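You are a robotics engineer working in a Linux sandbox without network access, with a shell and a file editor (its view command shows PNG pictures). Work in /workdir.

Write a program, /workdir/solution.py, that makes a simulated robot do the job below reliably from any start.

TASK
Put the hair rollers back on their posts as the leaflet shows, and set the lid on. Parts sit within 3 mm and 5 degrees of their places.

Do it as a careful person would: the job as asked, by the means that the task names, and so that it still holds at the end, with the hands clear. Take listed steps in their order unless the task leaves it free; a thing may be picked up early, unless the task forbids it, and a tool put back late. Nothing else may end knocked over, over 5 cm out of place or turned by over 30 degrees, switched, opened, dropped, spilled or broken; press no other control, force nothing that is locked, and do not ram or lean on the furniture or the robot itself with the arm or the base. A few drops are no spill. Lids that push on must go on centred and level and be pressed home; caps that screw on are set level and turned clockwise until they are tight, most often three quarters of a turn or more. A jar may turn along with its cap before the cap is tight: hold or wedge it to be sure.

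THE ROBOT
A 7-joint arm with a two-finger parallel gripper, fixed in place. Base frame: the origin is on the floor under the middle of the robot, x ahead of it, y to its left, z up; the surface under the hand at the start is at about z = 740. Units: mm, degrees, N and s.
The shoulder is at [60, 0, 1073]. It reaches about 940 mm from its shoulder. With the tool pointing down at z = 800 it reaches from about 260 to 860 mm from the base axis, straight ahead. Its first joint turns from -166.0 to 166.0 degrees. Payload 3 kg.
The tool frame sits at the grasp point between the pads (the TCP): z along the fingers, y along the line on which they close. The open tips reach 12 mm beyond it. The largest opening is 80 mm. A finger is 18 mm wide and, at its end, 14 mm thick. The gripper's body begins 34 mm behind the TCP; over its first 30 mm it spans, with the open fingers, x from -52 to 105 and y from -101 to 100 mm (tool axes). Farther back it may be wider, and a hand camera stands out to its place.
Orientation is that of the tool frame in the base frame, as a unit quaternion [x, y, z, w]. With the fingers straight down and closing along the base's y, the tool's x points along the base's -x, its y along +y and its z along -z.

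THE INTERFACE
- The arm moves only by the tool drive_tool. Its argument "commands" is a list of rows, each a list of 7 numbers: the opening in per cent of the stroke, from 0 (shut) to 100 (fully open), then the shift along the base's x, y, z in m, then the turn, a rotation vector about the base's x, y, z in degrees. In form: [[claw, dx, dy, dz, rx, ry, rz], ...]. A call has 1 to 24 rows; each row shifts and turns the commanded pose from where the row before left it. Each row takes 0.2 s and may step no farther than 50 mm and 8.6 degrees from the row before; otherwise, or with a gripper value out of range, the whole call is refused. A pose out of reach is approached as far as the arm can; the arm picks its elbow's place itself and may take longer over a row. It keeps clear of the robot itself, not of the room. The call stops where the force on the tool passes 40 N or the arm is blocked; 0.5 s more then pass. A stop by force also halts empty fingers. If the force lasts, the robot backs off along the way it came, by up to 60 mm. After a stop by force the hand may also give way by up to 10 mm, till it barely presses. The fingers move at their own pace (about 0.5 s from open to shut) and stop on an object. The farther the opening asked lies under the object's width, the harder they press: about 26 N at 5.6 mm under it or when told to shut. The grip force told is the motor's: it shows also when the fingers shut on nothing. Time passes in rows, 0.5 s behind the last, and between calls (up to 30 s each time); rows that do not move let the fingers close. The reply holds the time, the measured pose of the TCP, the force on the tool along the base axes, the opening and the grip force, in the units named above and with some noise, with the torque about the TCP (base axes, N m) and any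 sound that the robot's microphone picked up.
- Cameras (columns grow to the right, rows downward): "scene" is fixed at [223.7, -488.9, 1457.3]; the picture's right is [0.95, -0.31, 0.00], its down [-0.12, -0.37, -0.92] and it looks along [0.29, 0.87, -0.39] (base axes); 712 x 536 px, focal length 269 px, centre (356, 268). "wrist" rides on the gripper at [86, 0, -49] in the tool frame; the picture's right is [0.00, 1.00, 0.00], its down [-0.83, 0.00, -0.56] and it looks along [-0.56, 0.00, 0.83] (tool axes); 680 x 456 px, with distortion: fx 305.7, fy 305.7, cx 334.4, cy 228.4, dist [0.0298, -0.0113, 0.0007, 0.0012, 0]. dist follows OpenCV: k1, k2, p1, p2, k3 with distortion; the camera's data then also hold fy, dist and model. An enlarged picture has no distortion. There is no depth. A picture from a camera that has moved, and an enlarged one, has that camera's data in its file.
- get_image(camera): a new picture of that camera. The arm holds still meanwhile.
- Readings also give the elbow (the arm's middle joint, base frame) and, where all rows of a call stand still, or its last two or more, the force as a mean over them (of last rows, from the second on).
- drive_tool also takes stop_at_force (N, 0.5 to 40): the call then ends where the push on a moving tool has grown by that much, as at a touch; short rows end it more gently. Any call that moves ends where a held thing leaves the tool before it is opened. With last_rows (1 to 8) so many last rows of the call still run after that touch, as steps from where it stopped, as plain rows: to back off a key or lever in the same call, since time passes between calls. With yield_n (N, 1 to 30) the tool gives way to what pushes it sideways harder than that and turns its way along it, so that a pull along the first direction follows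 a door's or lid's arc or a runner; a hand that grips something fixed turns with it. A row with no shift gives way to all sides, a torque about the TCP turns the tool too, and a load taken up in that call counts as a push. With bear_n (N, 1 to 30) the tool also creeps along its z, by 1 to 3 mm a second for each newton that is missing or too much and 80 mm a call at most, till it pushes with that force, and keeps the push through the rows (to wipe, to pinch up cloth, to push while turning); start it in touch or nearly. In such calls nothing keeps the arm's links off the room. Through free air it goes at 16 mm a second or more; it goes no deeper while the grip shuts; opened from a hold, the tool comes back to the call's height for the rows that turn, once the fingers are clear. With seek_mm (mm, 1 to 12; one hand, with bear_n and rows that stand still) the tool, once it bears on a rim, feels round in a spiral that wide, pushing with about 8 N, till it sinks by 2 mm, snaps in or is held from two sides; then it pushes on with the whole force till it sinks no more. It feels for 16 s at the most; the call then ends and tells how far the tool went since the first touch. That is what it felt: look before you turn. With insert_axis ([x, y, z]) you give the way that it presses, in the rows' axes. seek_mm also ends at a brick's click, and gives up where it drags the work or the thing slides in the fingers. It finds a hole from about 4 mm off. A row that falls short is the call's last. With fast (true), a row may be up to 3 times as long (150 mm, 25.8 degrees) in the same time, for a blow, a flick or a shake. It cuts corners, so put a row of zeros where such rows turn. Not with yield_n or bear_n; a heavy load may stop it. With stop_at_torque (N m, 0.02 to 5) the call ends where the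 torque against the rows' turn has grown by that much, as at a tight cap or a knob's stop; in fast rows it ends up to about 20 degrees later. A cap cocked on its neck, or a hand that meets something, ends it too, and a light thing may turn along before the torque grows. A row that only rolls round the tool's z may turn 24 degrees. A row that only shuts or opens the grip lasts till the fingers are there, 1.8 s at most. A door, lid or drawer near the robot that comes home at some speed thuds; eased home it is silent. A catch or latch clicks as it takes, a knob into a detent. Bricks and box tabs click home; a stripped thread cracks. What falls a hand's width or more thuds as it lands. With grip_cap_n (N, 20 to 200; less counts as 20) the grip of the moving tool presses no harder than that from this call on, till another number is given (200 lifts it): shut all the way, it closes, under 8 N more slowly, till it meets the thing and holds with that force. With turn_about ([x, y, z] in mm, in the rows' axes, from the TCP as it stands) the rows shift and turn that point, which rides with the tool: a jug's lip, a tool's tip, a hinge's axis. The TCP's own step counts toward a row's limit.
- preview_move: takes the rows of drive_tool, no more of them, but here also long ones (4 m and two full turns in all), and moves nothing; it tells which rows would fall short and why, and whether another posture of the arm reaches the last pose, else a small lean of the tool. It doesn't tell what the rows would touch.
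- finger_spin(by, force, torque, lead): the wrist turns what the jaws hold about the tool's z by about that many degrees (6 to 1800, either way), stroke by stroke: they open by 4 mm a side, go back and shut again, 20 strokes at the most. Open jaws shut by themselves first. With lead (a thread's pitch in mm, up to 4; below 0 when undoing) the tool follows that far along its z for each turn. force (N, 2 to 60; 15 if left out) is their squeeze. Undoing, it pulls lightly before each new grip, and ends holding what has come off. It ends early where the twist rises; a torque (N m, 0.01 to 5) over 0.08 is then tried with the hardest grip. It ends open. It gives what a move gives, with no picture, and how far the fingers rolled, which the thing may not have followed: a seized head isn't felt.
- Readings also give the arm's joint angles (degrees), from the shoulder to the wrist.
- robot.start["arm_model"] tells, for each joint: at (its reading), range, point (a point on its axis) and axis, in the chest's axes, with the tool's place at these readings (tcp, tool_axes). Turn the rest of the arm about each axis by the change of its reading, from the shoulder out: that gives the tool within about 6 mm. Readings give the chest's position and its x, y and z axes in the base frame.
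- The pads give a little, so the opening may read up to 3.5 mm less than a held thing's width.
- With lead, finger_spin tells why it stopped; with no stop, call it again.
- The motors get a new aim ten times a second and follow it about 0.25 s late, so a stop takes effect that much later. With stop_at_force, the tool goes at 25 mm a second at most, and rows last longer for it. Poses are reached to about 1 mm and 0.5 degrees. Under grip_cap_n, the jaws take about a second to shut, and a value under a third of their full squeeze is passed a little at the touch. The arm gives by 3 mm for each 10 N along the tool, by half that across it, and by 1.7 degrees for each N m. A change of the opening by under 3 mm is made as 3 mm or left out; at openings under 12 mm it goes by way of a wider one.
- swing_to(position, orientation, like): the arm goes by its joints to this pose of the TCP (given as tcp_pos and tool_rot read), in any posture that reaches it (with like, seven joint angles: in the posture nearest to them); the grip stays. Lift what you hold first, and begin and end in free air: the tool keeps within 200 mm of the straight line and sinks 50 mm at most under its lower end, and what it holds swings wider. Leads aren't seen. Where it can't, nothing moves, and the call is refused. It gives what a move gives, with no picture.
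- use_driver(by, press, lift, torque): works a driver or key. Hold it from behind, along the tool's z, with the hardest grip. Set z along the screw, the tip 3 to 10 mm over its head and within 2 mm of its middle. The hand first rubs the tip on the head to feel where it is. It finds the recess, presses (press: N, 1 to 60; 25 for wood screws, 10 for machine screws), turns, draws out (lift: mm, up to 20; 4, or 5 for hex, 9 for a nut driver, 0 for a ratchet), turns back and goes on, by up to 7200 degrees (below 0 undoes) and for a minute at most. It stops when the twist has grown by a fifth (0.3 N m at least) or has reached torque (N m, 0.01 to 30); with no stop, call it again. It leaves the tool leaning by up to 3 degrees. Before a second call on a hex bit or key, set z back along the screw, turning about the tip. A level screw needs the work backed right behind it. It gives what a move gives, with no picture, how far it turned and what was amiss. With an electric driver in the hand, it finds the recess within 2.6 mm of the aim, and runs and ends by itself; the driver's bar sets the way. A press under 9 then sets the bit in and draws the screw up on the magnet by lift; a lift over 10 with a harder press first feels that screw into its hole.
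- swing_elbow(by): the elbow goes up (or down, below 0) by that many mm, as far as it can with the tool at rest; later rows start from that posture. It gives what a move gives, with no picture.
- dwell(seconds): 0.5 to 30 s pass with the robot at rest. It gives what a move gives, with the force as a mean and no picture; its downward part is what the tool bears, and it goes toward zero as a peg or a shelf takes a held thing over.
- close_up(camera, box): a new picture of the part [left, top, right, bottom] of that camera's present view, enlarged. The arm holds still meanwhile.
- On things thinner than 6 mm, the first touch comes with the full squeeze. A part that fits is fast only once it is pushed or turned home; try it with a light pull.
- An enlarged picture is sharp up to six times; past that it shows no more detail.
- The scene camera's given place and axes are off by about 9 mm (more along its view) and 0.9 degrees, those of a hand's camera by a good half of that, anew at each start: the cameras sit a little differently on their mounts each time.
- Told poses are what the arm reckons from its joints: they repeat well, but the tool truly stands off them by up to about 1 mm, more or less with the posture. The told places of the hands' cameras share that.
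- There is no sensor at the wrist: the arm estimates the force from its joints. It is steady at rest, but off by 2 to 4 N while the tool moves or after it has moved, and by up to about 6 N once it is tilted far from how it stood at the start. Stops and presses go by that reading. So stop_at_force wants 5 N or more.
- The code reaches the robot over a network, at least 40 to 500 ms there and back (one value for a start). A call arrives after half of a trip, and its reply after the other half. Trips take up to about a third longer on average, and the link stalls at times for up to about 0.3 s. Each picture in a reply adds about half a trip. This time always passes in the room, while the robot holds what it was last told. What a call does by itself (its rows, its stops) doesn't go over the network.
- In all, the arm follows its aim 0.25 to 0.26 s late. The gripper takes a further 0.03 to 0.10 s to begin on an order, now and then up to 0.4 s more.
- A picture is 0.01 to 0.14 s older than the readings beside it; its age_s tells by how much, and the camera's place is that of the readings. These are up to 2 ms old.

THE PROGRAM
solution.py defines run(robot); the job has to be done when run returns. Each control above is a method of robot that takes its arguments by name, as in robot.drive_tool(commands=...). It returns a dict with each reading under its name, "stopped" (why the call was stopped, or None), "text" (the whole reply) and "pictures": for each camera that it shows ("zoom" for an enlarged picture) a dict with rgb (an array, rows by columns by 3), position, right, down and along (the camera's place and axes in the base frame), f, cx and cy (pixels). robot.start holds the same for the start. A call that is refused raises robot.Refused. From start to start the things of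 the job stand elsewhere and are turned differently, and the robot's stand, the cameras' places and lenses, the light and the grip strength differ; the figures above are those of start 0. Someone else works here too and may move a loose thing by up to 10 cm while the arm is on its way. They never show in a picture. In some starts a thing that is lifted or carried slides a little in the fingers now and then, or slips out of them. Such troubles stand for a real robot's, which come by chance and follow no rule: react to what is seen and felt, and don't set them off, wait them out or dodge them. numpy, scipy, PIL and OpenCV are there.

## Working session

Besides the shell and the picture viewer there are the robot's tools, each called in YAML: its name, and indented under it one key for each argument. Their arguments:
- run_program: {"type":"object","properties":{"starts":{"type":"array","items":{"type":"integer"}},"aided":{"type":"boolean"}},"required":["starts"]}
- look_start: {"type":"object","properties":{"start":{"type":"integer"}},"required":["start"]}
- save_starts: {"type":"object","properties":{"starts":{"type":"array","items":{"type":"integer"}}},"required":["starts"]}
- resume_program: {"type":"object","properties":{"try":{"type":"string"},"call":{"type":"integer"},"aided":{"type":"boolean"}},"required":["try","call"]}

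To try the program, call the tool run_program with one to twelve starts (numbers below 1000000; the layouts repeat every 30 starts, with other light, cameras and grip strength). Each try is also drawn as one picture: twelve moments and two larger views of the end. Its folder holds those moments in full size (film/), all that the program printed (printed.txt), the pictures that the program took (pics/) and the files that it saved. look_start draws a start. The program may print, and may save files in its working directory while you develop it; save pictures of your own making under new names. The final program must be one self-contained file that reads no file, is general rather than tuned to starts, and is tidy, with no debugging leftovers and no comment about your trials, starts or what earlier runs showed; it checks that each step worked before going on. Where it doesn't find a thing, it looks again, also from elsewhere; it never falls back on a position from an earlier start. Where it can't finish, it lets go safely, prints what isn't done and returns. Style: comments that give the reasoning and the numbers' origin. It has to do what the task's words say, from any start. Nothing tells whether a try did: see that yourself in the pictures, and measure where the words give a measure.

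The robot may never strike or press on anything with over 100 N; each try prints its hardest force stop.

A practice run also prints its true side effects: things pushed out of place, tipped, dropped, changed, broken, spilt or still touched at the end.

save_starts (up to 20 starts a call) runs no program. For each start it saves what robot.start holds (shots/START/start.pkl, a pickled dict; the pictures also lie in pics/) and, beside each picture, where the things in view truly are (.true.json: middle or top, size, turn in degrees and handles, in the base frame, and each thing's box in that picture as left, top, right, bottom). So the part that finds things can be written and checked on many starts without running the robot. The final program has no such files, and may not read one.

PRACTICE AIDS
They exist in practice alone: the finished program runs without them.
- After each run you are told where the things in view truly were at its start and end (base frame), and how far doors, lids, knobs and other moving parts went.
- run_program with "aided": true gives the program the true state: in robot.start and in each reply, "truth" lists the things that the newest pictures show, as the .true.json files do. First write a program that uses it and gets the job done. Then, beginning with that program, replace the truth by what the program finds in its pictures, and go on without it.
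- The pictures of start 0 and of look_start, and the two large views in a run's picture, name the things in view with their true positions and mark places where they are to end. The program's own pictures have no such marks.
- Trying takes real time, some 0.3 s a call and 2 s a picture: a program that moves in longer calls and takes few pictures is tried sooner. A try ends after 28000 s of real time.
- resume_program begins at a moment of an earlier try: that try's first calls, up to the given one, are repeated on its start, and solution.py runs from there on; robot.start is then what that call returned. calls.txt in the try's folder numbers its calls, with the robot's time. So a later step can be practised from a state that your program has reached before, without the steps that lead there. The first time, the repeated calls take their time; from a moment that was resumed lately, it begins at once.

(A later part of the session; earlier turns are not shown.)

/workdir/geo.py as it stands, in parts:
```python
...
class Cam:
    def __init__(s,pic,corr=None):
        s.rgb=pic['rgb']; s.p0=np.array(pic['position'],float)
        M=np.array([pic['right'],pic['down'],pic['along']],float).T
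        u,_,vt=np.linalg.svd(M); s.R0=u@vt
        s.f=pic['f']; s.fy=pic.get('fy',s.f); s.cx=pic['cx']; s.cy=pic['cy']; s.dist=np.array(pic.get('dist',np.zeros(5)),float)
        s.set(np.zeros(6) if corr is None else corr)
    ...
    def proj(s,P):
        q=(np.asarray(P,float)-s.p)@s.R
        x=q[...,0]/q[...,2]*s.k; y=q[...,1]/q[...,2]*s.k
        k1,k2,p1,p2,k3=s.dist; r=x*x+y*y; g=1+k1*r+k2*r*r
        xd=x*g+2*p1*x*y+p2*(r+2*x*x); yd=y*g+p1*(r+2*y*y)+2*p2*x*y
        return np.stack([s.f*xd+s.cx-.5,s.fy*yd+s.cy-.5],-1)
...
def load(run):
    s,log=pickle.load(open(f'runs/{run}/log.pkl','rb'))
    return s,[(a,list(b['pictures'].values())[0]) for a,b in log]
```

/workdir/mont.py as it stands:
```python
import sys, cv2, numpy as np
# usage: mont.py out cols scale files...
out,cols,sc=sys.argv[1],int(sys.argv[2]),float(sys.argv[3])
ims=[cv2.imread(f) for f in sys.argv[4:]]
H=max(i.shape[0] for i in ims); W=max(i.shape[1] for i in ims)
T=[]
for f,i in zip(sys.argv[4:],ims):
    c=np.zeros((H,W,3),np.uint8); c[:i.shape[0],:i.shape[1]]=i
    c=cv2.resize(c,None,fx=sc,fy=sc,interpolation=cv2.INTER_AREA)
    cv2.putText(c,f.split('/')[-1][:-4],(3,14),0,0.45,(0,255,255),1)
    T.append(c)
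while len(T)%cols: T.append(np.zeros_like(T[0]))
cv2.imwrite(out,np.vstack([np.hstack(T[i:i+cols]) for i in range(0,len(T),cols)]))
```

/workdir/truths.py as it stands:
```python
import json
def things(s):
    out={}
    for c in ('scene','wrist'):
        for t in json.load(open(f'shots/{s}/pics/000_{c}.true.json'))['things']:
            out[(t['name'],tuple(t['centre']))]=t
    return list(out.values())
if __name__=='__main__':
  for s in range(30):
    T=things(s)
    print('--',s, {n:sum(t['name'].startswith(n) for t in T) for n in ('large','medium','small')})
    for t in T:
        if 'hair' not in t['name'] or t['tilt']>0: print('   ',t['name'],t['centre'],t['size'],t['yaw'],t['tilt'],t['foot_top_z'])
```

View /workdir/v/c.png

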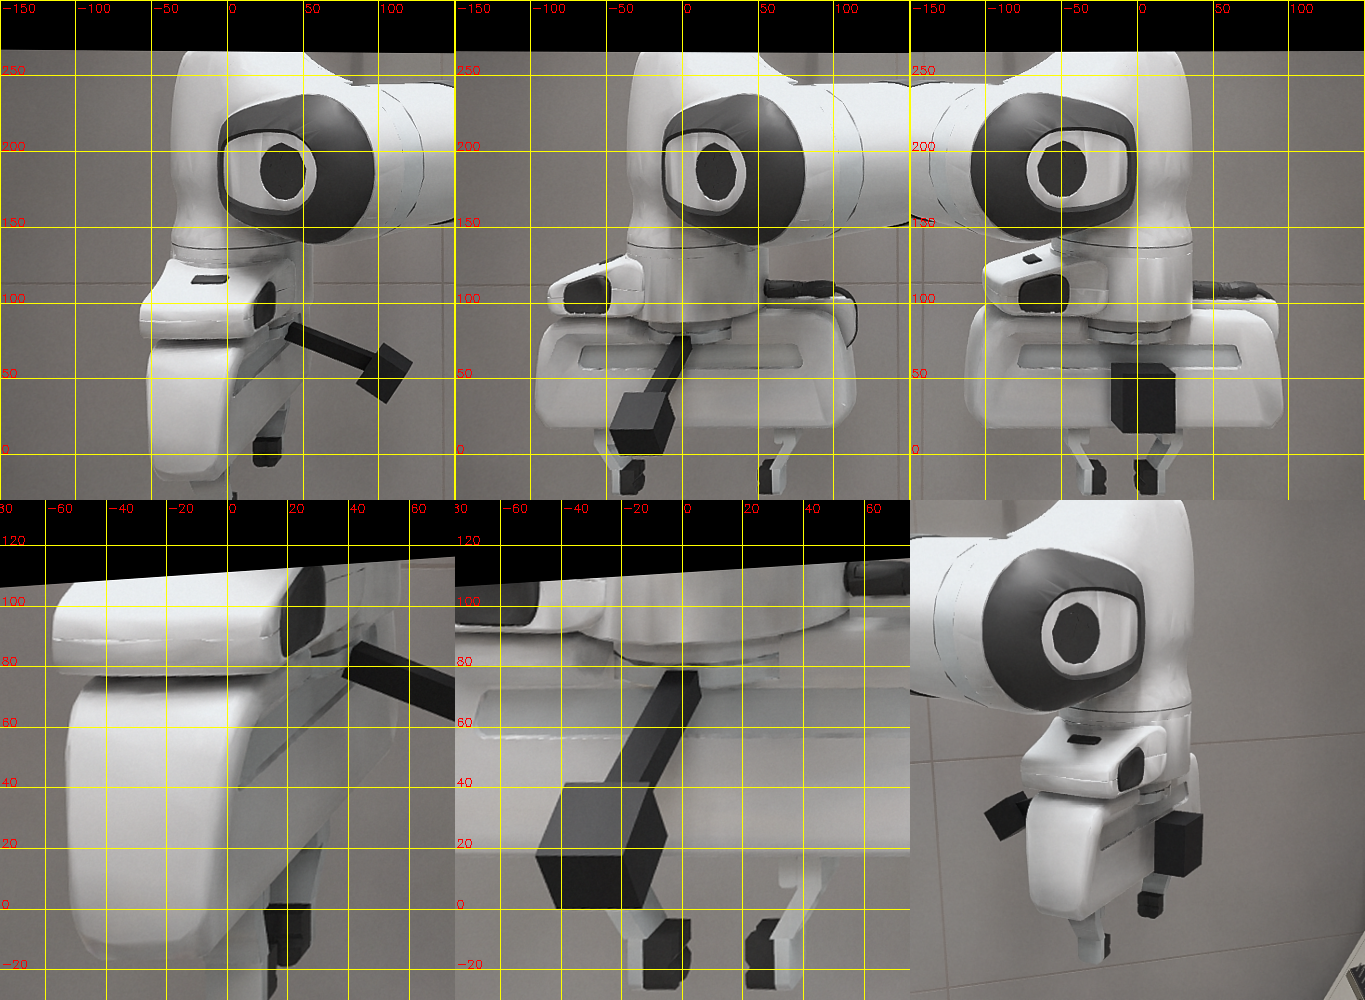

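```bash
cd /workdir
mkdir -p src; cat > t_col.py <<'E'
from geo import *
from truths import things
import json
rows={}
for s in range(30):
    d=pickle.load(open(f'shots/{s}/start.pkl','rb'))
    for cam in ('scene','wrist'):
        c=Cam(d['pictures'][cam]); im=c.rgb.astype(np.float32)
        mx=im.max(2); mn=im.min(2); g=(mx-mn<0.25*mx)&(mx>60)&(mx<240)
        wb=np.median(im[g]/im[g].mean(1,keepdims=True),0)
        rows.setdefault('wb'+cam,[]).append(wb)
        im=im/wb
        hsv=cv2.cvtColor(im/255,cv2.COLOR_RGB2HSV)
        if cam=='scene': continue
        for t in json.load(open(f'shots/{s}/pics/000_{cam}.true.json'))['things']:
            if 'hair' not in t['name'] or t['tilt']: continue
            P=np.array([*t['centre'][:2],802.]); 
            if ((P-c.p)@c.R)[2]<50: continue
            uv=c.proj(P)
            if not(20<uv[0]<660 and 20<uv[1]<320): continue
            u,v=uv.round().astype(int); w=hsv[v-6:v+7,u-6:u+7].reshape(-1,3)
            rows.setdefault(t['name'],[]).append(np.median(w,0))
for k,v in rows.items(): print(k,len(v)); print(np.percentile(v,[0,5,50,95,100],axis=0).round(2).T)
E
python3 t_col.py; python3 mont.py v/c.png 4 0.5 shots/{2,4,7,9,13,16,17,20,23,24,26,29}/pics/000_wrist.png
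```

```text
wbscene 30
[[0.94 0.97 1.03 1.1  1.11]
 [0.97 0.98 1.   1.02 1.02]
 [0.9  0.91 0.97 1.04 1.07]]
wbwrist 30
[[0.93 0.95 1.   1.05 1.06]
 [0.98 0.99 1.   1.02 1.02]
 [0.94 0.94 1.   1.05 1.06]]
large hair roller 64
[[3.7600e+01 2.6876e+02 2.7149e+02 2.7651e+02 2.8450e+02]
 [4.0000e-02 3.5000e-01 4.1000e-01 4.3000e-01 4.4000e-01]
 [5.5000e-01 6.1000e-01 7.1000e-01 8.1000e-01 8.2000e-01]]
medium hair roller 37
[[3.4240e+01 3.3645e+02 3.4193e+02 3.4331e+02 3.4333e+02]
 [2.0000e-02 1.5000e-01 3.8000e-01 4.0000e-01 4.1000e-01]
 [5.0000e-01 6.3000e-01 9.1000e-01 1.0000e+00 1.0100e+00]]
small hair roller 85
[[3.3530e+01 1.7758e+02 1.7854e+02 1.7990e+02 1.8158e+02]
 [1.0000e-02 2.4000e-01 5.1000e-01 5.4000e-01 5.9000e-01]
 [3.2000e-01 4.8000e-01 6.5000e-01 7.6000e-01 8.1000e-01]]
```

View /workdir/v/c.png

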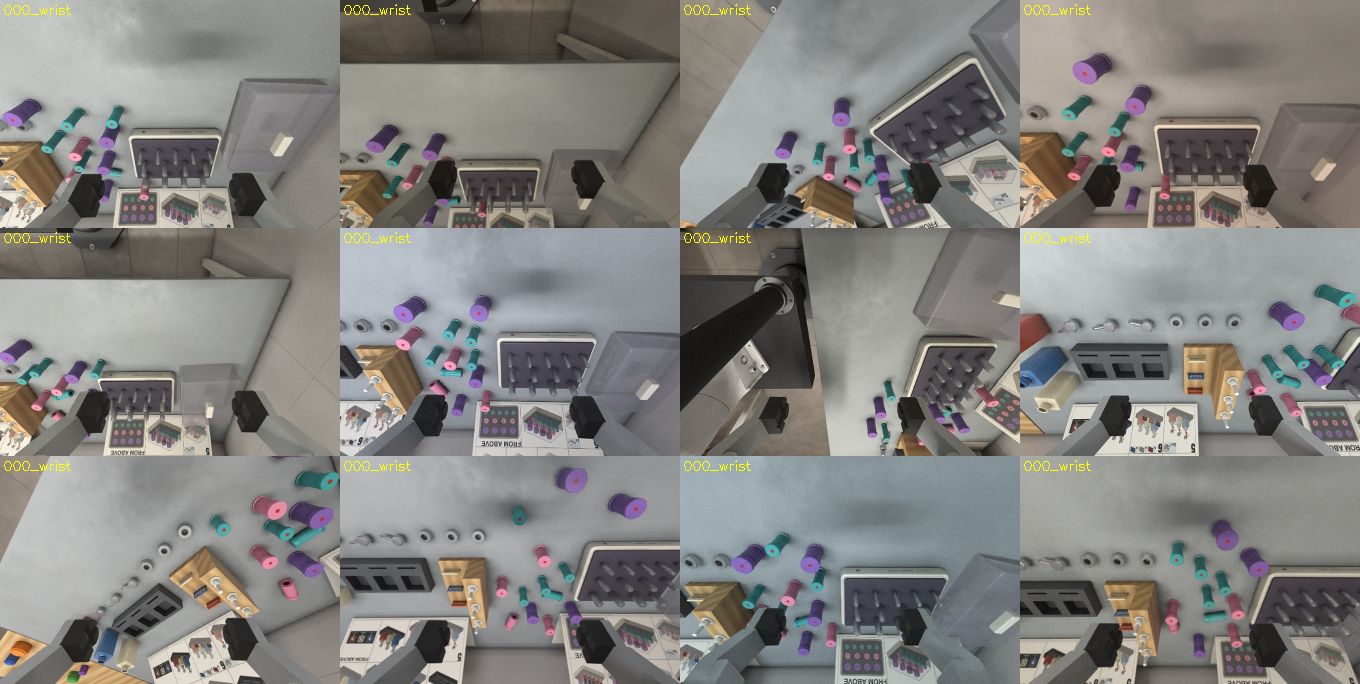

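```bash
cd /workdir; cat > src/10_parts.py <<'E'
"""Put the hair rollers on their posts as the leaflet shows, and set the lid on.

The leaflet's order is: four large rollers on the back row, four medium ones on the
middle row, five small ones on the front row, then the lid. A roller goes on with
its hole down and its red dot up.

The program finds the heater, calibrates the hand camera on the rollers' dots and then
repeats one loop: look, choose a grasp that is in reach and clear of everything, look
again, grip, measure the part in the fingers, place it, and check the result. A roller
that lies is first stood up on a free patch of the table.

Units are mm, degrees and N, in the base frame unless another is named.
"""
from dataclasses import dataclass

import cv2
import numpy as np
from scipy.ndimage import gaussian_filter1d, maximum_filter
from scipy.optimize import least_squares
from scipy.spatial.transform import Rotation

# ---------------------------------------------------------------------------------
# The parts. Their sizes are triangulated from enlarged hand-camera pictures.
# The heater's frame has its origin on the table under the heater's middle, x towards
# the row of thick posts and y along the rows.
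# ---------------------------------------------------------------------------------


@dataclass(frozen=True)
class Size:
    name: str
    radius: float       # of the cap and the foot; the ribbed body is RIB_DEPTH thinner
    hue: float          # degrees, after white balance
    post_radius: float
    row_x: float        # where its posts stand in the heater's frame
    row_y: tuple


SIZES = (   # in the leaflet's order
    Size("large", 18.3, 271, 9, 51, (84, 28, -28, -84)),
    Size("medium", 15.3, 342, 7, -2, (84, 28, -28, -84)),
    Size("small", 12.5, 178, 5, -50, (90, 45, 0, -45, -90)),
)
ROLLER_LENGTH = 62.0
RIB_DEPTH = 1.0
DOT_RADIUS = 3.1
HEATER_HALF = np.array([93.0, 125.0])   # the cream body
DECK_HALF = np.array([84.2, 116.2])     # the dark plate on it, round which the lid sits
RIM_HEIGHT, DECK_HEIGHT, POST_HEIGHT = 35.0, 39.0, 89.0     # over the table
POST_TAPER = 2.0                        # a post's flat tip is this much thinner
LID_HALF = np.array([120.5, 88.5])      # x along its handle
LID_HEIGHT = 78.0
HANDLE_HALF = np.array([28.0, 8.0])
HANDLE_HEIGHT = 20.0
TABLE_GUESS = 740.0                     # from the task; measured again in the calibration

UP = np.array([0.0, 0.0, 1.0])


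class Setback(Exception):
    """A step did not work; the job looks again and goes on from what it finds."""


def unit(v):
    return v / np.linalg.norm(v, axis=-1, keepdims=True)


def turn(axis, degrees):
    """Rotation matrices about a named axis, for one angle or an array of them."""
    vector = np.multiply.outer(np.radians(degrees), np.eye(3)["xyz".index(axis)])
    return Rotation.from_rotvec(vector).as_matrix()


def heading(v):
    return np.degrees(np.arctan2(v[..., 1], v[..., 0]))


def wrap(degrees, period=360):
    return (degrees + period / 2) % period - period / 2


def angle_between(a, b):
    return np.degrees(np.arccos(np.clip(np.sum(a * b, -1), -1, 1)))


def lattice(*values):
    """Every combination of the given values, one to a row."""
    return np.stack(np.meshgrid(*values, indexing="ij"), -1).reshape(-1, len(values)).astype(float)


@dataclass
class Frame:
    origin: np.ndarray
    axes: np.ndarray    # as columns

    @staticmethod
    def level(origin, yaw):
        return Frame(np.array(origin, float), turn("z", yaw))

    @property
    def yaw(self):
        return heading(self.axes[:, 0])

    def outer(self, points):
        """Points of this frame in the frame around it."""
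        return self.origin + np.asarray(points, float) @ self.axes.T

    def inner(self, points):
        return (np.asarray(points, float) - self.origin) @ self.axes

    def __matmul__(self, other):
        return Frame(self.outer(other.origin), self.axes @ other.axes)

    def inverse(self):
        return Frame(-self.origin @ self.axes, self.axes.T)

    def nudged(self, step):
        """Shifted by step[:3] and turned by step[3:], both in its own axes."""
        return self @ Frame(step[:3], Rotation.from_rotvec(step[3:], degrees=True).as_matrix())


@dataclass(eq=False)
class Roller:
    size: Size
    middle: np.ndarray
    axis: np.ndarray            # from the hole to the dot
    top_known: bool = True      # an outline alone leaves open which end is which

    @property
    def top(self):
        return self.middle + self.axis * ROLLER_LENGTH / 2

    @property
    def foot(self):
        return self.middle - self.axis * ROLLER_LENGTH / 2

    @property
    def upright(self):
        return self.axis[2] > 0.9

    @property
    def lying(self):
        return abs(self.axis[2]) < 0.7

    def frame(self):
        """At its middle, with z along the axis and, if it lies, x level."""
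        x = unit(np.cross(UP if self.lying else [0, 1, 0], self.axis))
        return Frame(self.middle, np.column_stack([x, np.cross(self.axis, x), self.axis]))

    def moved(self, frame):
        return Roller(self.size, frame.outer(self.middle), frame.axes @ self.axis, self.top_known)

    def rims(self, grow=0.0):
        """Points round its two ends."""
        angle = np.linspace(0, 2 * np.pi, 16, endpoint=False)
        ring = np.column_stack([np.cos(angle), np.sin(angle), 0 * angle]) * (self.size.radius + grow)
        end = UP * (ROLLER_LENGTH / 2 + grow)
        return self.frame().outer(np.vstack([ring - end, ring + end]))


def seats(heater):
    """The rollers as they are to end up, in the leaflet's order."""
    height = DECK_HEIGHT + ROLLER_LENGTH / 2
    return [Roller(size, heater.outer([size.row_x, y, height]), UP) for size in SIZES for y in size.row_y]


E
cat > src/30_plan.py <<'E'
# ---------------------------------------------------------------------------------
# Reach and clearance. A pose of the hand is [x, y, z, yaw, pitch, roll]. With all three
# angles zero the fingers point down and the camera is on the -x side. Pitch turns about
# the closing line and raises the camera; yaw is not wrapped, as it winds the last joint.
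# ---------------------------------------------------------------------------------

STROKE = 80.0
FINGER_REACH = 12.0     # beyond the TCP
CAMERA_IN_TOOL = np.array([86.0, 0.0, -49.0])
CAMERA_SLANT = 34.0     # it looks towards the fingers by this much
# Link lengths, from robot.start["arm_model"].
SHOULDER = np.array([60.0, 0.0, 1073.0])
UPPER_ARM, FOREARM, FOREARM_KINK = 326.6, 392.8, 12.1
WRIST_BACK, WRIST_ASIDE = 207.0, 88.0
LAST_JOINT = (-209.0, 119.0)


def tool_axes(poses):
    poses = np.asarray(poses, float)
    down = np.diag([-1.0, 1.0, -1.0])
    return turn("z", poses[..., 3]) @ turn("x", poses[..., 5]) @ turn("y", poses[..., 4]) @ down


def tool_frame(pose):
    return Frame(np.array(pose[:3], float), tool_axes(pose))


def shifted(poses, shift):
    poses = np.array(poses, float)
    poses[..., :3] += shift
    return poses


def way_out(poses):
    """The direction in which the open fingers leave a part: upwards, square to the closing line."""
    closing = tool_axes(poses)[..., 1]
    return unit(UP - closing * closing[..., 2:])


def posture(poses):
    """The arm with its elbow up: spare reach, spare angle of the wrist's joints, wrist, forearm."""
    axes = tool_axes(poses)
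    along = axes[..., 2]
    knuckle = poses[:, :3] - WRIST_BACK * along
    forearm = unit(knuckle - SHOULDER)
    for _ in range(6):      # the wrist's offset lies in the plane of the forearm and the tool
        aside = unit(forearm - along * np.sum(forearm * along, 1, keepdims=True))
        wrist = knuckle - WRIST_ASIDE * aside
        span = np.linalg.norm(wrist - SHOULDER, axis=1)
        line = unit(wrist - SHOULDER)
        cosine = (span ** 2 + FOREARM ** 2 - UPPER_ARM ** 2) / (2 * span * FOREARM)
        dip = (np.arccos(np.clip(cosine, -1, 1)) - np.radians(FOREARM_KINK))[:, None]
        forearm = line * np.cos(dip) - unit(UP - line * line[:, 2:]) * np.sin(dip)
    last = np.degrees(np.arctan2(np.sum(aside * axes[..., 1], 1), -np.sum(aside * axes[..., 0], 1)))
    wound = heading(wrist - SHOULDER) - poses[:, 3]
    last = wound + wrap(last - wound)
    # With the tool in line with the forearm the wrist would have to flip over.
    bend = angle_between(forearm, along)
    spare_angle = np.min([last - LAST_JOINT[0], LAST_JOINT[1] - last, bend, 165 - bend], axis=0)
    return UPPER_ARM + FOREARM - span, spare_angle, wrist, forearm


def balls(radius, *values):
    points = lattice(*values)
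    return np.column_stack([points, np.full(len(points), radius)])


def finger_balls(width):
    """Both fingers as balls [x, y, z, radius]: 18 x 14 mm tips that slant outwards higher up."""
    one = np.vstack([balls(2, (-7, 0, 7), (2, 12), (10, 1, -8)),
                     balls(2, (-8, 0, 8), (9, 18), (-17,)),
                     balls(2, (-9, 0, 9), (13, 24), (-27,))]) + [0, width / 2, 0, 0]
    return np.vstack([one, one * [1, -1, 1, 1]])


# The rest of the hand, after the task's figures and side views from the scene camera.
HAND_BALLS = np.vstack([
    balls(10, (-10, 10), np.linspace(-91, 91, 15), (-44,)),     # the body's lower face
    balls(12, (-16, 16), np.linspace(-89, 89, 9), (-66, -92, -120)),
    balls(6, (-46, -32), (-15, 0, 15), (-52, -68, -83)),        # the box opposite the camera
    balls(24, (97,), (0,), (-66,)),                             # the camera
    balls(10, (45, 65), (0,), (-84,)),                          # its bracket
    balls(50, (0,), (0,), (-150, -190, -230, -270)),            # the last joint's housing
])

# What is built round the heater, in the heater's frame, triangulated like the parts.
LEAFLET_FOOT_X, LEAFLET_HALF_WIDTH, LEAFLET_LENGTH, LEAFLET_LEAN = 210.0, 212.0, 297.0, 25.0
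SIDE_WALL_Y, BACK_WALL_X, TABLE_FRONT_X = 385.0, 405.0, -340.0
NEIGHBOUR_Y = -388.0    # here another job's things begin
NEIGHBOUR_BOXES = (     # lower and upper corners
    ((-46, -520, 0), (136, -390, 74)),          # a wooden stand
    ((-30, -440, 0), (125, -398, 136)),         # the pumps that stand in it
    ((-135, -900, 0), (-85, -388, 30)),         # a row of collars
    ((-135, -1200, 0), (405, -520, 140)),       # a tray and bottles
    ((200, -1200, 0), (405, -465, 275)),        # that job's leaflet
)


def box_distance(points, low, high):
    beyond = np.maximum(np.subtract(low, points), np.subtract(points, high))
    return np.linalg.norm(np.maximum(beyond, 0), axis=-1) + np.minimum(beyond.max(-1), 0)


def rod_distance(points, middle, axis, radius, length):
    offset = points - middle
    along = offset @ axis
    out = np.sqrt(np.maximum(np.sum(offset * offset, -1) - along ** 2, 0)) - radius
    over = np.abs(along) - length / 2
    return np.hypot(np.maximum(out, 0), np.maximum(over, 0)) + np.minimum(np.maximum(out, over), 0)


def lid_balls():
    """The lid's lower and upper edge in its own frame, whose origin is under its middle."""
    x, y = LID_HALF
    heights = (0, LID_HEIGHT)
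    return np.vstack([balls(0, np.linspace(-x, x, 17), (-y, y), heights),
                      balls(0, (-x, x), np.linspace(-y, y, 13), heights)])


def roller_balls(roller):
    """A chain of balls that stands for a carried roller."""
    radius = roller.size.radius
    steps = np.linspace(-1, 1, 5)[:, None] * (ROLLER_LENGTH / 2 - radius / 2)
    return np.column_stack([roller.middle + steps * roller.axis, np.full(5, radius)])


class Bench:
    """Where things are, as far as is known, and how far the robot keeps from them."""

    def __init__(self, heater):
        self.heater = heater
        self.loose = []         # rollers that are not on a post
        self.filled = set()     # numbers of the seats that have their roller
        self.lid = None         # its frame, while it stands somewhere

    @property
    def table(self):
        return self.heater.origin[2]

    def seated(self):
        return [seat for number, seat in enumerate(seats(self.heater)) if number in self.filled]

    def leaflet(self):
        """A frame at the middle of the leaflet's foot, z up its face and x into it."""
        return self.heater @ Frame(np.array([LEAFLET_FOOT_X, 0, 0]), turn("y", LEAFLET_LEAN))

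    def on_table(self, point):
        """Whether a roller can be there; this rules out the ones printed on the leaflet."""
        x, y, _ = self.heater.inner(point)
        by_leaflet = x > LEAFLET_FOOT_X - 5 and abs(y) < LEAFLET_HALF_WIDTH + 5
        return TABLE_FRONT_X - 20 < x < BACK_WALL_X and NEIGHBOUR_Y - 200 < y < SIDE_WALL_Y and not by_leaflet

    def distance(self, points, ignore=()):
        """From points to the nearest thing other than the table top."""
        local = self.heater.inner(points)
        found = [SIDE_WALL_Y - local[..., 1], BACK_WALL_X - local[..., 0],
                 box_distance(self.leaflet().inner(points), (0, -LEAFLET_HALF_WIDTH, -100),
                              (200, LEAFLET_HALF_WIDTH, LEAFLET_LENGTH)),
                 box_distance(local, (*-HEATER_HALF, -50), (*HEATER_HALF, DECK_HEIGHT))]
        found += [box_distance(local, low, high) for low, high in NEIGHBOUR_BOXES]
        if self.lid is not None and "lid" not in ignore:
            found.append(box_distance(self.lid.inner(points), (*-LID_HALF, -50), (*LID_HALF, LID_HEIGHT)))
        nearest = np.min(found, axis=0)

        # Posts and rollers concern only the points that are low down.
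        low = local[..., 2] < DECK_HEIGHT + ROLLER_LENGTH + 90
        rods = [(self.heater.outer([size.row_x, y, POST_HEIGHT / 2]), UP, size.post_radius, POST_HEIGHT)
                for size in SIZES for y in size.row_y]
        rods += [(roller.middle, roller.axis, roller.size.radius, ROLLER_LENGTH)
                 for roller in self.loose + self.seated() if roller not in ignore]
        low_points = points[low]
        nearest[low] = np.min([nearest[low]] + [rod_distance(low_points, *rod) for rod in rods], axis=0)
        return nearest

    def clearance(self, poses, width, ignore=(), load=None):
        """The least gap round the fingers, hand, wrist and load (balls in the tool frame) at each pose."""
        poses = np.atleast_2d(poses)
        fingers = finger_balls(width)
        hand = np.vstack([fingers, HAND_BALLS] + ([] if load is None else [load]))
        points = poses[:, None, :3] + hand[:, :3] @ tool_axes(poses).transpose(0, 2, 1)
        _, _, wrist, forearm = posture(poses)
        arm = wrist[:, None] - forearm[:, None] * np.array([0, 80, 160, 240])[:, None]
        points = np.concatenate([points, arm], axis=1)
        radius = np.r_[hand[:, 3], np.full(4, 72)]
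        over_table = points[..., 2] - self.table - radius
        over_table[:, :len(fingers)] += 5       # the tips may go close to the table, whose height is well known
        return np.minimum(self.distance(points, ignore) - radius, over_table).min(axis=1)

    def best_pose(self, poses, width, ignore=(), dislike=0.0, least_gap=2.5):
        """The pose in reach that is roomiest, there and on the way down to it, and its cost.

        dislike is added to each pose's cost. Returns (None, inf) if no pose will do.
        """
        spare, spare_angle, _, _ = posture(poses)
        # Near full stretch or a joint's stop the arm follows badly, so those poses cost more.
        cost = dislike + 0.4 * np.maximum(25 - spare, 0) + 0.3 * np.maximum(30 - spare_angle, 0)
        keep = np.flatnonzero((spare > 6) & (spare_angle > 12))
        gap = np.full(len(poses), np.inf)
        for back in (0, 12, 30, 60):
            if len(keep):
                there = shifted(poses[keep], back * way_out(poses[keep]))
                gap[keep] = np.minimum(gap[keep], self.clearance(there, width, ignore))
                keep = keep[gap[keep] > least_gap]
        if not len(keep):
            return None, np.inf
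        cost = cost[keep] + 0.25 * np.maximum(12 - gap[keep], 0) ** 2
        return poses[keep[cost.argmin()]], cost.min()


def wound_yaws(point, yaws):
    """Each of these yaws in the windings that the last joint may allow at that point."""
    ahead = heading(np.asarray(point) - SHOULDER)
    yaws = ahead + wrap(np.asarray(yaws, float) - ahead)
    yaws = np.concatenate([yaws, yaws + 360])
    return yaws[(yaws > ahead - 130) & (yaws < ahead + 230)]


def poses_at(point, yaws, pitches, rolls=(0,)):
    return lattice(*np.asarray(point)[:, None], wound_yaws(point, yaws), pitches, rolls)


def awkwardness(poses):
    """Other things being equal, the hand stands upright with its camera towards the robot."""
    swung = np.abs(poses[:, 3] - heading(poses[:, :3] - SHOULDER))
    return 0.01 * swung + 0.1 * np.abs(poses[:, 4]) + 0.3 * np.abs(poses[:, 5])


E
cat > build.sh <<'E'
#!/bin/bash
# build.sh [dev]: concatenate src into solution.py (dev adds the call recorder)
cd /workdir; cat src/[0-9]*.py > sol.py
if [ -n "$1" ]; then cat sol.py dev_tail.py $2 > solution.py; else cp sol.py solution.py; fi
E
chmod +x build.sh; cat src/[0-9]*.py > sol.py
cat > t_post.py <<'E'
from sol import *
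P=np.array([[520,120,1000,0,0,0],[640,120,1000,0,15,0],[640,120,950,-60,0,0],[680,380,960,0,20,0],[600,560,950,40,0,0],[500,300,1000,0,-30,0],[500,300,1000,45,-30,0],[500,300,1000,-35,-30,0]],float)
print([x.round(0) for x in posture(P)[:2]], 'true j7: 14.5 9.9 70.5 30.7 10.8 71.4 -31.6 104.3; j6 49 75 48 97 72 23 9 48')
E
python3 t_post.py
```

```text
[array([309., 140., 208.,   7.,  24., 340., 359., 287.]), array([73., 66., 47., 44., 70., 43., 32., 29.])] true j7: 14.5 9.9 70.5 30.7 10.8 71.4 -31.6 104.3; j6 49 75 48 97 72 23 9 48
```

```bash
cd /workdir; cat > src/40_view.py <<'E'
# ---------------------------------------------------------------------------------
# Pictures
# ---------------------------------------------------------------------------------


class Camera:
    """What is learnt about one camera: its colour cast and how it really sits on its mount."""

    def __init__(self):
        self.error = np.zeros(6)    # a nudge of the told pose
        self.gains = np.ones(3, np.float32)

    def balance(self, rgb):
        """Take the many nearly grey pixels (table, walls) to be grey."""
        pixels = rgb.reshape(-1, 3).astype(np.float32)
        high, low = pixels.max(1), pixels.min(1)
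        grey = pixels[(high - low < 0.25 * high) & (high > np.median(high)) & (high < 245)]
        if len(grey):
            self.gains = 1 / np.median(grey / grey.mean(1, keepdims=True), axis=0)


def told_frame(picture):
    axes = np.column_stack([picture["right"], picture["down"], picture["along"]])
    return Frame(np.array(picture["position"], float), Rotation.from_matrix(axes).as_matrix())


class View:
    """One picture with its geometry."""

    def __init__(self, picture, camera, tool=None):
        self.camera, self.tool = camera, tool
        self.told = told_frame(picture)
        self.rgb = picture["rgb"].astype(np.float32) * camera.gains
        self.grey = self.rgb.mean(2)
        self.focal = np.array([picture["f"], picture.get("fy", picture["f"])])
        self.centre = np.array([picture["cx"], picture["cy"]]) - 0.5    # pixel indices count from a pixel's middle
        self.lens = np.array(picture.get("dist", np.zeros(5)), float)
        self.open = np.ones(self.grey.shape, np.float32)    # 0 where the hand or its load is in the way
        hue, self.saturation, self.value = cv2.split(cv2.cvtColor(self.rgb, cv2.COLOR_RGB2HSV))
        self.hue = hue

    @property
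    def frame(self):
        return self.told.nudged(self.camera.error)

    def distort(self, xy):
        k1, k2, p1, p2, k3 = self.lens
        x, y = xy[..., 0], xy[..., 1]
        r2 = np.minimum(x * x + y * y, 2.5)     # the lens model holds only about the field of view
        radial = 1 + r2 * (k1 + r2 * (k2 + r2 * k3))
        return np.stack([x * radial + 2 * p1 * x * y + p2 * (r2 + 2 * x * x),
                         y * radial + p1 * (r2 + 2 * y * y) + 2 * p2 * x * y], -1)

    def project(self, points):
        local = self.frame.inner(points)
        xy = np.clip(local[..., :2] / np.maximum(local[..., 2:], 1e-3), -20, 20)
        return self.distort(xy) * self.focal + self.centre

    def rays(self, pixels):
        seen = (np.asarray(pixels, float) - self.centre) / self.focal
        xy = seen
        for _ in range(5):
            xy = xy + seen - self.distort(xy)
        return unit(np.concatenate([xy, np.ones_like(xy[..., :1])], -1) @ self.frame.axes.T)

    def on_level(self, pixels, z):
        rays, eye = self.rays(pixels), self.frame.origin
        return eye + rays * (z - eye[2]) / np.minimum(rays[..., 2:], -1e-3)

    def sample(self, image, points):
        """The image's values where the points appear; 0 outside the picture."""
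        pixels = self.project(points).astype(np.float32)
        shape = pixels.shape[:-1]
        pixels = pixels.reshape(-1, shape[-1], 2)
        return cv2.remap(np.float32(image), pixels, None, cv2.INTER_LINEAR).reshape(shape)

    def sees(self, points):
        return self.sample(self.open, np.atleast_2d(points)) > 0.99

    def shadow(self, points):
        """The pixels covered by the convex hull of the points."""
        mask = np.zeros(self.grey.shape, np.uint8)
        corners = np.round(self.project(points) * 8).astype(np.int32)
        cv2.fillConvexPoly(mask, cv2.convexHull(corners), 1, shift=3)
        return mask > 0

    def hide(self, points):
        self.open[self.shadow(points)] = 0

    def hide_fingers(self, width):
        """Mask the fingers, tips and shanks apart, with 3 mm to spare."""
        for side in (-1, 1):
            tip = lattice((-12, 12), (-1, 17), (-11, 13))
            shank = np.vstack([lattice((-13, 13), (4, 18), (-9,)), lattice((-14, 14), (2, 30), (-28, -38))])
            for part in (tip, shank):
                self.hide(self.tool.outer((part + [0, width / 2, 0]) * [1, side, 1]))

    def coloured(self, size):
        """The pixels that have a roller size's colour.

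        Hues keep within about 6 degrees of their own. The dark deck and the lid share
        the purple hue, but their saturation stays under 0.2.
        """
        off = np.abs(wrap(self.hue - size.hue))
        return (off < 15) & (self.saturation > (0.24 if size is SIZES[0] else 0.17)) & (self.value > 25)

    def tint(self, size):
        """How much of that colour each pixel has. Being linear, it keeps blurred edges in place."""
        pure = cv2.cvtColor(np.float32([[[size.hue, 1, 1]]]), cv2.COLOR_HSV2RGB)[0, 0]
        pure = unit(pure - pure.mean())
        aside = np.cross(pure, unit(np.ones(3))).astype(np.float32)
        return np.maximum(self.rgb @ pure - np.abs(self.rgb @ aside), 0)


def level_grid(centre, half, step):
    """A square of points on the level of centre; its first index runs along x."""
    ticks = np.arange(-half, half + step / 2, step)
    return centre + lattice(ticks, ticks, (0,)).reshape(len(ticks), len(ticks), 3)


def edge_offsets(view, image, points, outward, reach, least_step):
    """Look across an outline for the steepest fall of the image.

    Returns how far out from each point it lies, and whether it is a clear edge.
    """
    ticks = np.linspace(-reach - 1, reach + 1, 61)
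    lines = points[:, None] + ticks[:, None] * outward[:, None]
    pixel = np.linalg.norm(points.mean(0) - view.frame.origin) / view.focal[0]
    blur = max(0.7 * pixel / (ticks[1] - ticks[0]), 1)
    profile = view.sample(image, lines)
    fall = -gaussian_filter1d(profile, blur, axis=1, order=1, mode="nearest")
    best = np.clip(fall.argmax(1), 1, len(ticks) - 2)
    rows = np.arange(len(points))
    before, peak, after = (fall[rows, best + k] for k in (-1, 0, 1))
    between = np.clip(0.5 * (before - after) / np.minimum(before - 2 * peak + after, -1e-9), -1, 1)
    offsets = ticks[best] + between * (ticks[1] - ticks[0])
    step = peak * 4 * pixel / (ticks[1] - ticks[0])     # the camera spreads an edge over some four pixels
    return offsets, (step > least_step) & (np.abs(offsets) < reach) & view.sees(lines[:, ::15]).all(1)


def fit_outline(frame, views, images, outline, give, reaches, least_step):
    """Move a frame until a thing's outline lies on the edges in the pictures.

    outline(eye) gives, in that frame and for a camera at eye, points of the outline, its
    direction there, and a vector to the side where the image is lower. give is how far each
    of the six nudges is trusted to be off. Returns the frame and, for each view, which
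    points then lie on an edge and which are in sight.
    """
    total = np.zeros(6)
    for reach in reaches:
        slopes, offsets, hits, visible = [], [], [], []
        for view, image in zip(views, images):
            eye = frame.inner(view.frame.origin)
            points, tangents, sides = outline(eye)
            outward = unit(np.cross(points - eye, tangents))
            outward *= np.sign(np.sum(outward * sides, 1, keepdims=True))
            offset, clear = edge_offsets(view, image, frame.outer(points), outward @ frame.axes.T, reach, least_step)
            slopes.append(np.hstack([outward, np.radians(np.cross(points, outward))])[clear])
            offsets.append(offset[clear])
            hits.append(clear & (np.abs(offset) < 1))
            visible.append(view.sees(frame.outer(points)))
        slopes, offsets = np.vstack(slopes), np.concatenate(offsets)
        step, stiffness = np.zeros(6), 1 / np.square(give)
        for scale in (reach, reach / 2, reach / 4, reach / 6):     # stray edges count less and less
            weight = 1 / (1 + ((offsets - slopes @ step) / scale) ** 2) ** 2
            step = np.linalg.solve(slopes.T * weight @ slopes + np.diag(stiffness),
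                                   slopes.T @ (weight * offsets) - stiffness * total)
        frame, total = frame.nudged(step), total + step
    return frame, hits, visible


def share(hits, visible):
    """The part of an outline in sight that lies on edges; nothing if too little is in sight."""
    seen = sum(map(np.sum, visible))
    return sum(map(np.sum, hits)) / seen if seen >= 12 else 0.0


def rectangle(half, count, corner):
    """Points along a level rectangle's sides, short of its corners, with tangents and outward normals."""
    points, normals = [], []
    for axis in (0, 1):
        for sign in (-1, 1):
            side, normal = np.zeros((count, 3)), np.zeros((count, 3))
            side[:, axis], normal[:, axis] = sign * half[axis], sign
            side[:, 1 - axis] = np.linspace(-1, 1, count) * (half[1 - axis] - corner)
            points.append(side)
            normals.append(normal)
    normals = np.vstack(normals)
    return np.vstack(points), np.cross(UP, normals), normals


def block_outline(half, low, high, count, corner):
    """The outline of a block from above: the foot of the sides that face the eye, else their top."""
    def outline(eye):
        points, tangents, normals = rectangle(half, count, corner)
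        points[:, 2] = np.where(np.sum((eye - points) * normals, 1) > 0, low, high)
        return points, tangents, normals
    return outline


# ---------------------------------------------------------------------------------
# The heater
# ---------------------------------------------------------------------------------


def spot_heater(view, centre, half):
    """Search a square of the table for a dark deck in a light rim. Returns a frame, or None."""
    step = 4.0
    grid = level_grid(np.array([centre[0], centre[1], TABLE_GUESS + DECK_HEIGHT - 2]), half + 160, step)
    light = cv2.GaussianBlur(np.log(view.sample(view.grey, grid) + 8), (0, 0), 0.7)
    seen = np.float32(view.sees(grid))
    rim, _, normals = rectangle(DECK_HALF + 4, 9, 15)
    cells, pad = len(grid) - 80, 40

    def at(image, offset):
        i, j = np.round(offset[:2] / step).astype(int) + pad
        return image[i:i + cells, j:j + cells]

    best, found = 0.0, None
    for yaw in range(0, 180, 3):
        axes, sides = turn("z", yaw), np.zeros((4, cells, cells), np.float32)
        for number, (point, normal) in enumerate(zip(rim @ axes.T, normals @ axes.T)):
            inside = point - 14 * normal
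            sides[number // 9] += np.clip(at(light, point) - at(light, inside), 0, 0.6) * at(seen, point) * at(seen, inside)
        score = (sides.mean(0) + sides.min(0)) / (2 * 9 * 0.6)     # 1 if all four sides are plain to see
        i, j = np.unravel_index(score.argmax(), score.shape)
        if score[i, j] > best:
            best, found = score[i, j], Frame.level([*grid[i + pad, j + pad, :2], TABLE_GUESS], yaw)
    return found if best > 0.55 else None


def fit_heater(heater, views, reaches, height_give=0.01):
    """Refine the heater's frame on the edge of its dark deck. Returns it and the share of the edge found."""
    outline = block_outline(DECK_HALF, RIM_HEIGHT, DECK_HEIGHT, 20, 12)
    darkness = [-view.grey for view in views]
    give = np.array([10, 10, height_give, 1e-3, 1e-3, 5])
    heater, hits, visible = fit_outline(heater, views, darkness, outline, give, reaches, 25)
    return heater, share(hits, visible)


def post_contrast(heater, view, numbers=range(13)):
    """How much lighter the tips of these posts look than the deck does."""
    tips = [seat.foot + UP * (POST_HEIGHT - DECK_HEIGHT) for seat in seats(heater)]
    deck = view.sample(view.grey, heater.outer(lattice((-27, 24), (-100, -56, 0, 56, 100), (DECK_HEIGHT,))))
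    return view.sample(view.grey, np.array(tips)[list(numbers)]) / np.median(deck[deck > 0])


# ---------------------------------------------------------------------------------
# Rollers
# ---------------------------------------------------------------------------------


def ring(radius, count=24):
    angle = np.linspace(0, 2 * np.pi, count, endpoint=False)
    return radius * np.column_stack([np.cos(angle), np.sin(angle), 0 * angle])


def find_dot(view, near):
    """The middle of a red dot on the level of a point within 3 mm of it, or None."""
    redness = view.rgb[..., 0] - view.rgb[..., 2]       # all three kinds of roller are much bluer than the dot
    for _ in range(3):
        patch = level_grid(near, 8, 0.25)
        if not view.sees(patch).all():
            return None
        red, far = view.sample(redness, patch), np.linalg.norm(patch - near, axis=2)
        around, peak = np.median(red[(far > 6) & (far < 8)]), np.percentile(red[far < 4], 90)
        if peak < max(around + 15, 25):
            return None
        weight = np.clip(((red - around) / (peak - around) - 0.3) / 0.4, 0, 1) * (far < 6.5)
        near = np.tensordot(weight, patch, 2) / weight.sum()
    radius = np.sqrt(weight.sum() / np.pi) * 0.25
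    return near if 0.65 < radius / DOT_RADIUS < 1.4 else None


def has_top(view, size, dot):
    """Whether a disc of that size's colour lies round the dot."""
    points = dot + np.vstack([ring(7), ring(size.radius - 3)])
    # A lamp's glare can pale a top, so here the hue alone decides.
    fits = (np.abs(wrap(view.hue - size.hue)) < 20) & (view.saturation > 0.1)
    return view.sample(fits, points).mean() > 0.85


def upright_rollers(view, bench, foot_level):
    """The rollers that stand dot up with their feet on that level."""
    grid = level_grid(bench.heater.outer([30, -60, foot_level + ROLLER_LENGTH]), 520, 1.5)
    red = view.sample(view.rgb[..., 0] - view.rgb[..., 2], grid)
    spots = cv2.GaussianBlur(red, (0, 0), 1.2) - cv2.GaussianBlur(red, (0, 0), 3.5)
    near = np.linalg.norm(grid - view.frame.origin, axis=2) < 480      # farther off a dot is under 4 pixels wide
    found = []
    for place in grid[(spots == maximum_filter(spots, 9)) & (spots > 6) & (red > 20) & near]:
        sizes = [size for size in SIZES if has_top(view, size, place)] if bench.on_table(place) else []
        dot = find_dot(view, place) if sizes else None
        if dot is not None:
            found.append(Roller(sizes[0], dot - UP * ROLLER_LENGTH / 2, UP))
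    return found


def roller_outline(size):
    """A roller's outline in its own frame: an arc at each end and the body's two flanks."""
    def outline(eye):
        towards, graze = np.arctan2(eye[1], eye[0]), np.arccos(min(size.radius / np.hypot(*eye[:2]), 1))
        points, tangents, sides = [], [], []
        for end in (-1, 1):
            face_seen = end * eye[2] > ROLLER_LENGTH / 2
            span = np.pi - graze if face_seen else graze
            angle = towards + np.pi * face_seen + np.linspace(-0.9, 0.9, 17) * span
            out = np.column_stack([np.cos(angle), np.sin(angle), 0 * angle])
            points.append(out * (size.radius - 0.2) + UP * end * (ROLLER_LENGTH / 2 - 0.2))    # its edges are eased
            tangents.append(np.cross(UP, out))
            sides.append(out * size.radius + UP * end * ROLLER_LENGTH / 2)
        for side in (-1, 1):
            out = np.tile([np.cos(towards + side * graze), np.sin(towards + side * graze), 0], (11, 1))
            points.append(out * (size.radius - RIB_DEPTH) + np.linspace(-17, 15, 11)[:, None] * UP)
            tangents.append(np.tile(UP, (11, 1)))
            sides.append(out)
        points, sides = np.vstack(points), np.vstack(sides)
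        rays = unit(points - eye)
        middle_ray = unit(-eye)
        return points, np.vstack(tangents), rays - middle_ray * (rays @ middle_ray)[:, None]
    return outline


def fit_roller(roller, views, give, reaches):
    """Refine a roller on its coloured outline. Returns it and the share of the outline found."""
    tints = [view.tint(roller.size) for view in views]
    frame, hits, visible = fit_outline(roller.frame(), views, tints, roller_outline(roller.size),
                                       np.array(give, float), reaches, 10)
    return Roller(roller.size, frame.origin, frame.axes[:, 2], roller.top_known), share(hits, visible)


def overlap(view, roller, blob):
    """Intersection over union of a roller's outline and a patch of pixels."""
    shadow = view.shadow(roller.rims()) & (view.open > 0)
    return (shadow & blob).sum() / max((shadow | blob).sum(), 1)


def other_rollers(view, bench, known):
    """Rollers that lie or stand on their heads: coloured patches that the known ones leave unexplained."""
    spare = view.open > 0
    for roller in known:
        spare &= ~view.shadow(roller.rims(1.5))
    found = []
    for size in SIZES:
        mask = cv2.morphologyEx(np.uint8(view.coloured(size) & spare), cv2.MORPH_OPEN, np.ones((3, 3)))
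        count, labels, stats, centres = cv2.connectedComponentsWithStats(mask)
        for label in range(1, count):
            middle = view.on_level(centres[label], bench.table + size.radius)
            distance = np.linalg.norm(middle - view.frame.origin)
            area = stats[label, cv2.CC_STAT_AREA] * (distance / view.focal[0]) ** 2
            if distance < 520 and area > 2.5 * size.radius ** 2 and bench.on_table(middle):
                roller = explain_patch(view, bench, size, (labels == label), centres[label], spare)
                if roller is not None:
                    found.append(roller)
    return found


def explain_patch(view, bench, size, blob, centre, spare):
    """The resting pose of a roller that covers a coloured patch best, or None."""
    guesses = []
    for floor in (0, DECK_HEIGHT):
        for axis in [-UP, *ring(1, 24)[:12]]:
            height = floor + (ROLLER_LENGTH / 2 if axis[2] else size.radius)
            middle = view.on_level(centre, bench.table + height)
            over_heater = (np.abs(bench.heater.inner(middle)[:2]) < HEATER_HALF).all()
            if over_heater == (floor > 0):
                guesses.append(Roller(size, middle, axis, top_known=False))

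    def match(roller):
        shadow = view.shadow(roller.rims()) & spare
        return (shadow & blob).sum() / max((shadow | blob).sum(), 1)

    fits = []
    for guess in sorted(guesses, key=match)[-3:]:
        give = (15, 0.01, 15, 0.01, 15, 0.01) if guess.lying else (15, 15, 0.01, 0.01, 0.01, 0.01)
        roller, found = fit_roller(guess, [view], give, (9, 6, 4, 2.5, 2))
        fits.append((match(roller) + found / 2, roller))
    score, roller = max(fits, key=lambda fit: fit[0], default=(0, None))
    return roller if score > 1.0 and bench.on_table(roller.middle) else None


def rollers_in(view, bench):
    """All the loose rollers that a picture shows."""
    standing = [roller for roller in upright_rollers(view, bench, 0) if confirmed(view, roller)]
    return standing + other_rollers(view, bench, standing + bench.seated())


def confirmed(view, roller):
    """Whether the roller's colour fills the place where its whole body should appear."""
    points = roller.middle + np.linspace(-22, 22, 7)[:, None] * roller.axis
    points = points[view.sees(points)]
    any_roller = np.any([view.coloured(size) for size in SIZES], axis=0)
    return not len(points) or view.sample(any_roller, points).mean() > 0.4


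def calibrate(camera, views, bench):
    """Find how the hand camera really sits from the same dots in several views.

    Returns the dots' positions and the median miss in mm.
    """
    dots, sightings = [], []
    for view in views:
        for roller in upright_rollers(view, bench, 0) + upright_rollers(view, bench, DECK_HEIGHT):
            on_heater = (np.abs(bench.heater.inner(roller.top)[:2]) < DECK_HALF).all()
            if on_heater != (roller.top[2] > bench.table + ROLLER_LENGTH + 10):
                continue
            # Before calibration a dot is up to 12 mm off; like rollers stand farther apart than 30.
            same = [n for n, dot in enumerate(dots) if np.linalg.norm(dot - roller.top) < 18]
            if not same:
                dots.append(roller.top)
            sightings.append((view, same[0] if same else len(dots) - 1, view.project(roller.top)))
    often = [n for n in range(len(dots)) if sum(number == n for _, number, _ in sightings) >= 3]
    if len(often) < 4:
        return [], np.inf
    groups = [(view, [often.index(n) for v, n, _ in sightings if v is view and n in often],
               np.array([pixel for v, n, pixel in sightings if v is view and n in often])) for view in views]

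    def misses(values):
        camera.error, places = values[:6], values[6:].reshape(-1, 3)
        across = [np.cross(places[numbers] - view.frame.origin, view.rays(pixels))
                  for view, numbers, pixels in groups if numbers]
        return np.r_[np.vstack(across).ravel(), 0.1 * values[:6] / [5, 5, 5, 0.5, 0.5, 0.5]]   # the task's figures

    fit = least_squares(misses, np.r_[camera.error, np.ravel([dots[n] for n in often])], loss="cauchy", f_scale=0.5)
    camera.error = fit.x[:6]
    return fit.x[6:].reshape(-1, 3), np.median(np.linalg.norm(fit.fun[:-6].reshape(-1, 3), axis=1))


E
cat src/[0-9]*.py > sol.py
cat > t_heat.py <<'E'
from sol import *
import pickle,time,json
H={}
for s in range(30):
    d=pickle.load(open(f'shots/{s}/start.pkl','rb'))
    cam=Camera(); cam.balance(d['pictures']['scene']['rgb']); v=View(d['pictures']['scene'],cam)
    t=time.time(); h=spot_heater(v,(250,250),650)
    print(s,None if h is None else (h.origin[:2].tolist(),round(h.yaw)),round(time.time()-t,1),end=' | ')
E
python3 t_heat.py
```

```text
0 ([612.0, 312.0], 0) 0.3 | 1 ([628.0, 372.0], 177) 0.3 | 2 ([632.0, 380.0], 0) 0.3 | 3 ([632.0, 424.0], 0) 0.3 | 4 ([628.0, 320.0], 0) 0.3 | 5 ([636.0, 388.0], 177) 0.3 | 6 ([640.0, 376.0], 177) 0.3 | 7 ([420.0, 548.0], 45) 0.3 | 8 ([640.0, 432.0], 0) 0.3 | 9 ([632.0, 420.0], 3) 0.3 | 10 ([640.0, 440.0], 0) 0.3 | 11 ([636.0, 376.0], 0) 0.3 | 12 ([640.0, 436.0], 0) 0.4 | 13 ([640.0, 312.0], 0) 0.3 | 14 ([640.0, 412.0], 0) 0.3 | 15 ([640.0, 488.0], 177) 0.3 | 16 None 0.3 | 17 ([72.0, 628.0], 90) 0.3 | 18 ([640.0, 316.0], 0) 0.4 | 19 ([640.0, 432.0], 0) 0.3 | 20 ([628.0, 348.0], 0) 0.3 | 21 None 0.3 | 22 ([624.0, 328.0], 3) 0.3 | 23 ([348.0, 608.0], 45) 0.3 | 24 None 0.3 | 25 None 0.3 | 26 None 0.3 | 27 ([640.0, 384.0], 0) 0.4 |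 28 ([632.0, 432.0], 0) 0.4 | 29 ([628.0, 344.0], 177) 0.3 | 
```

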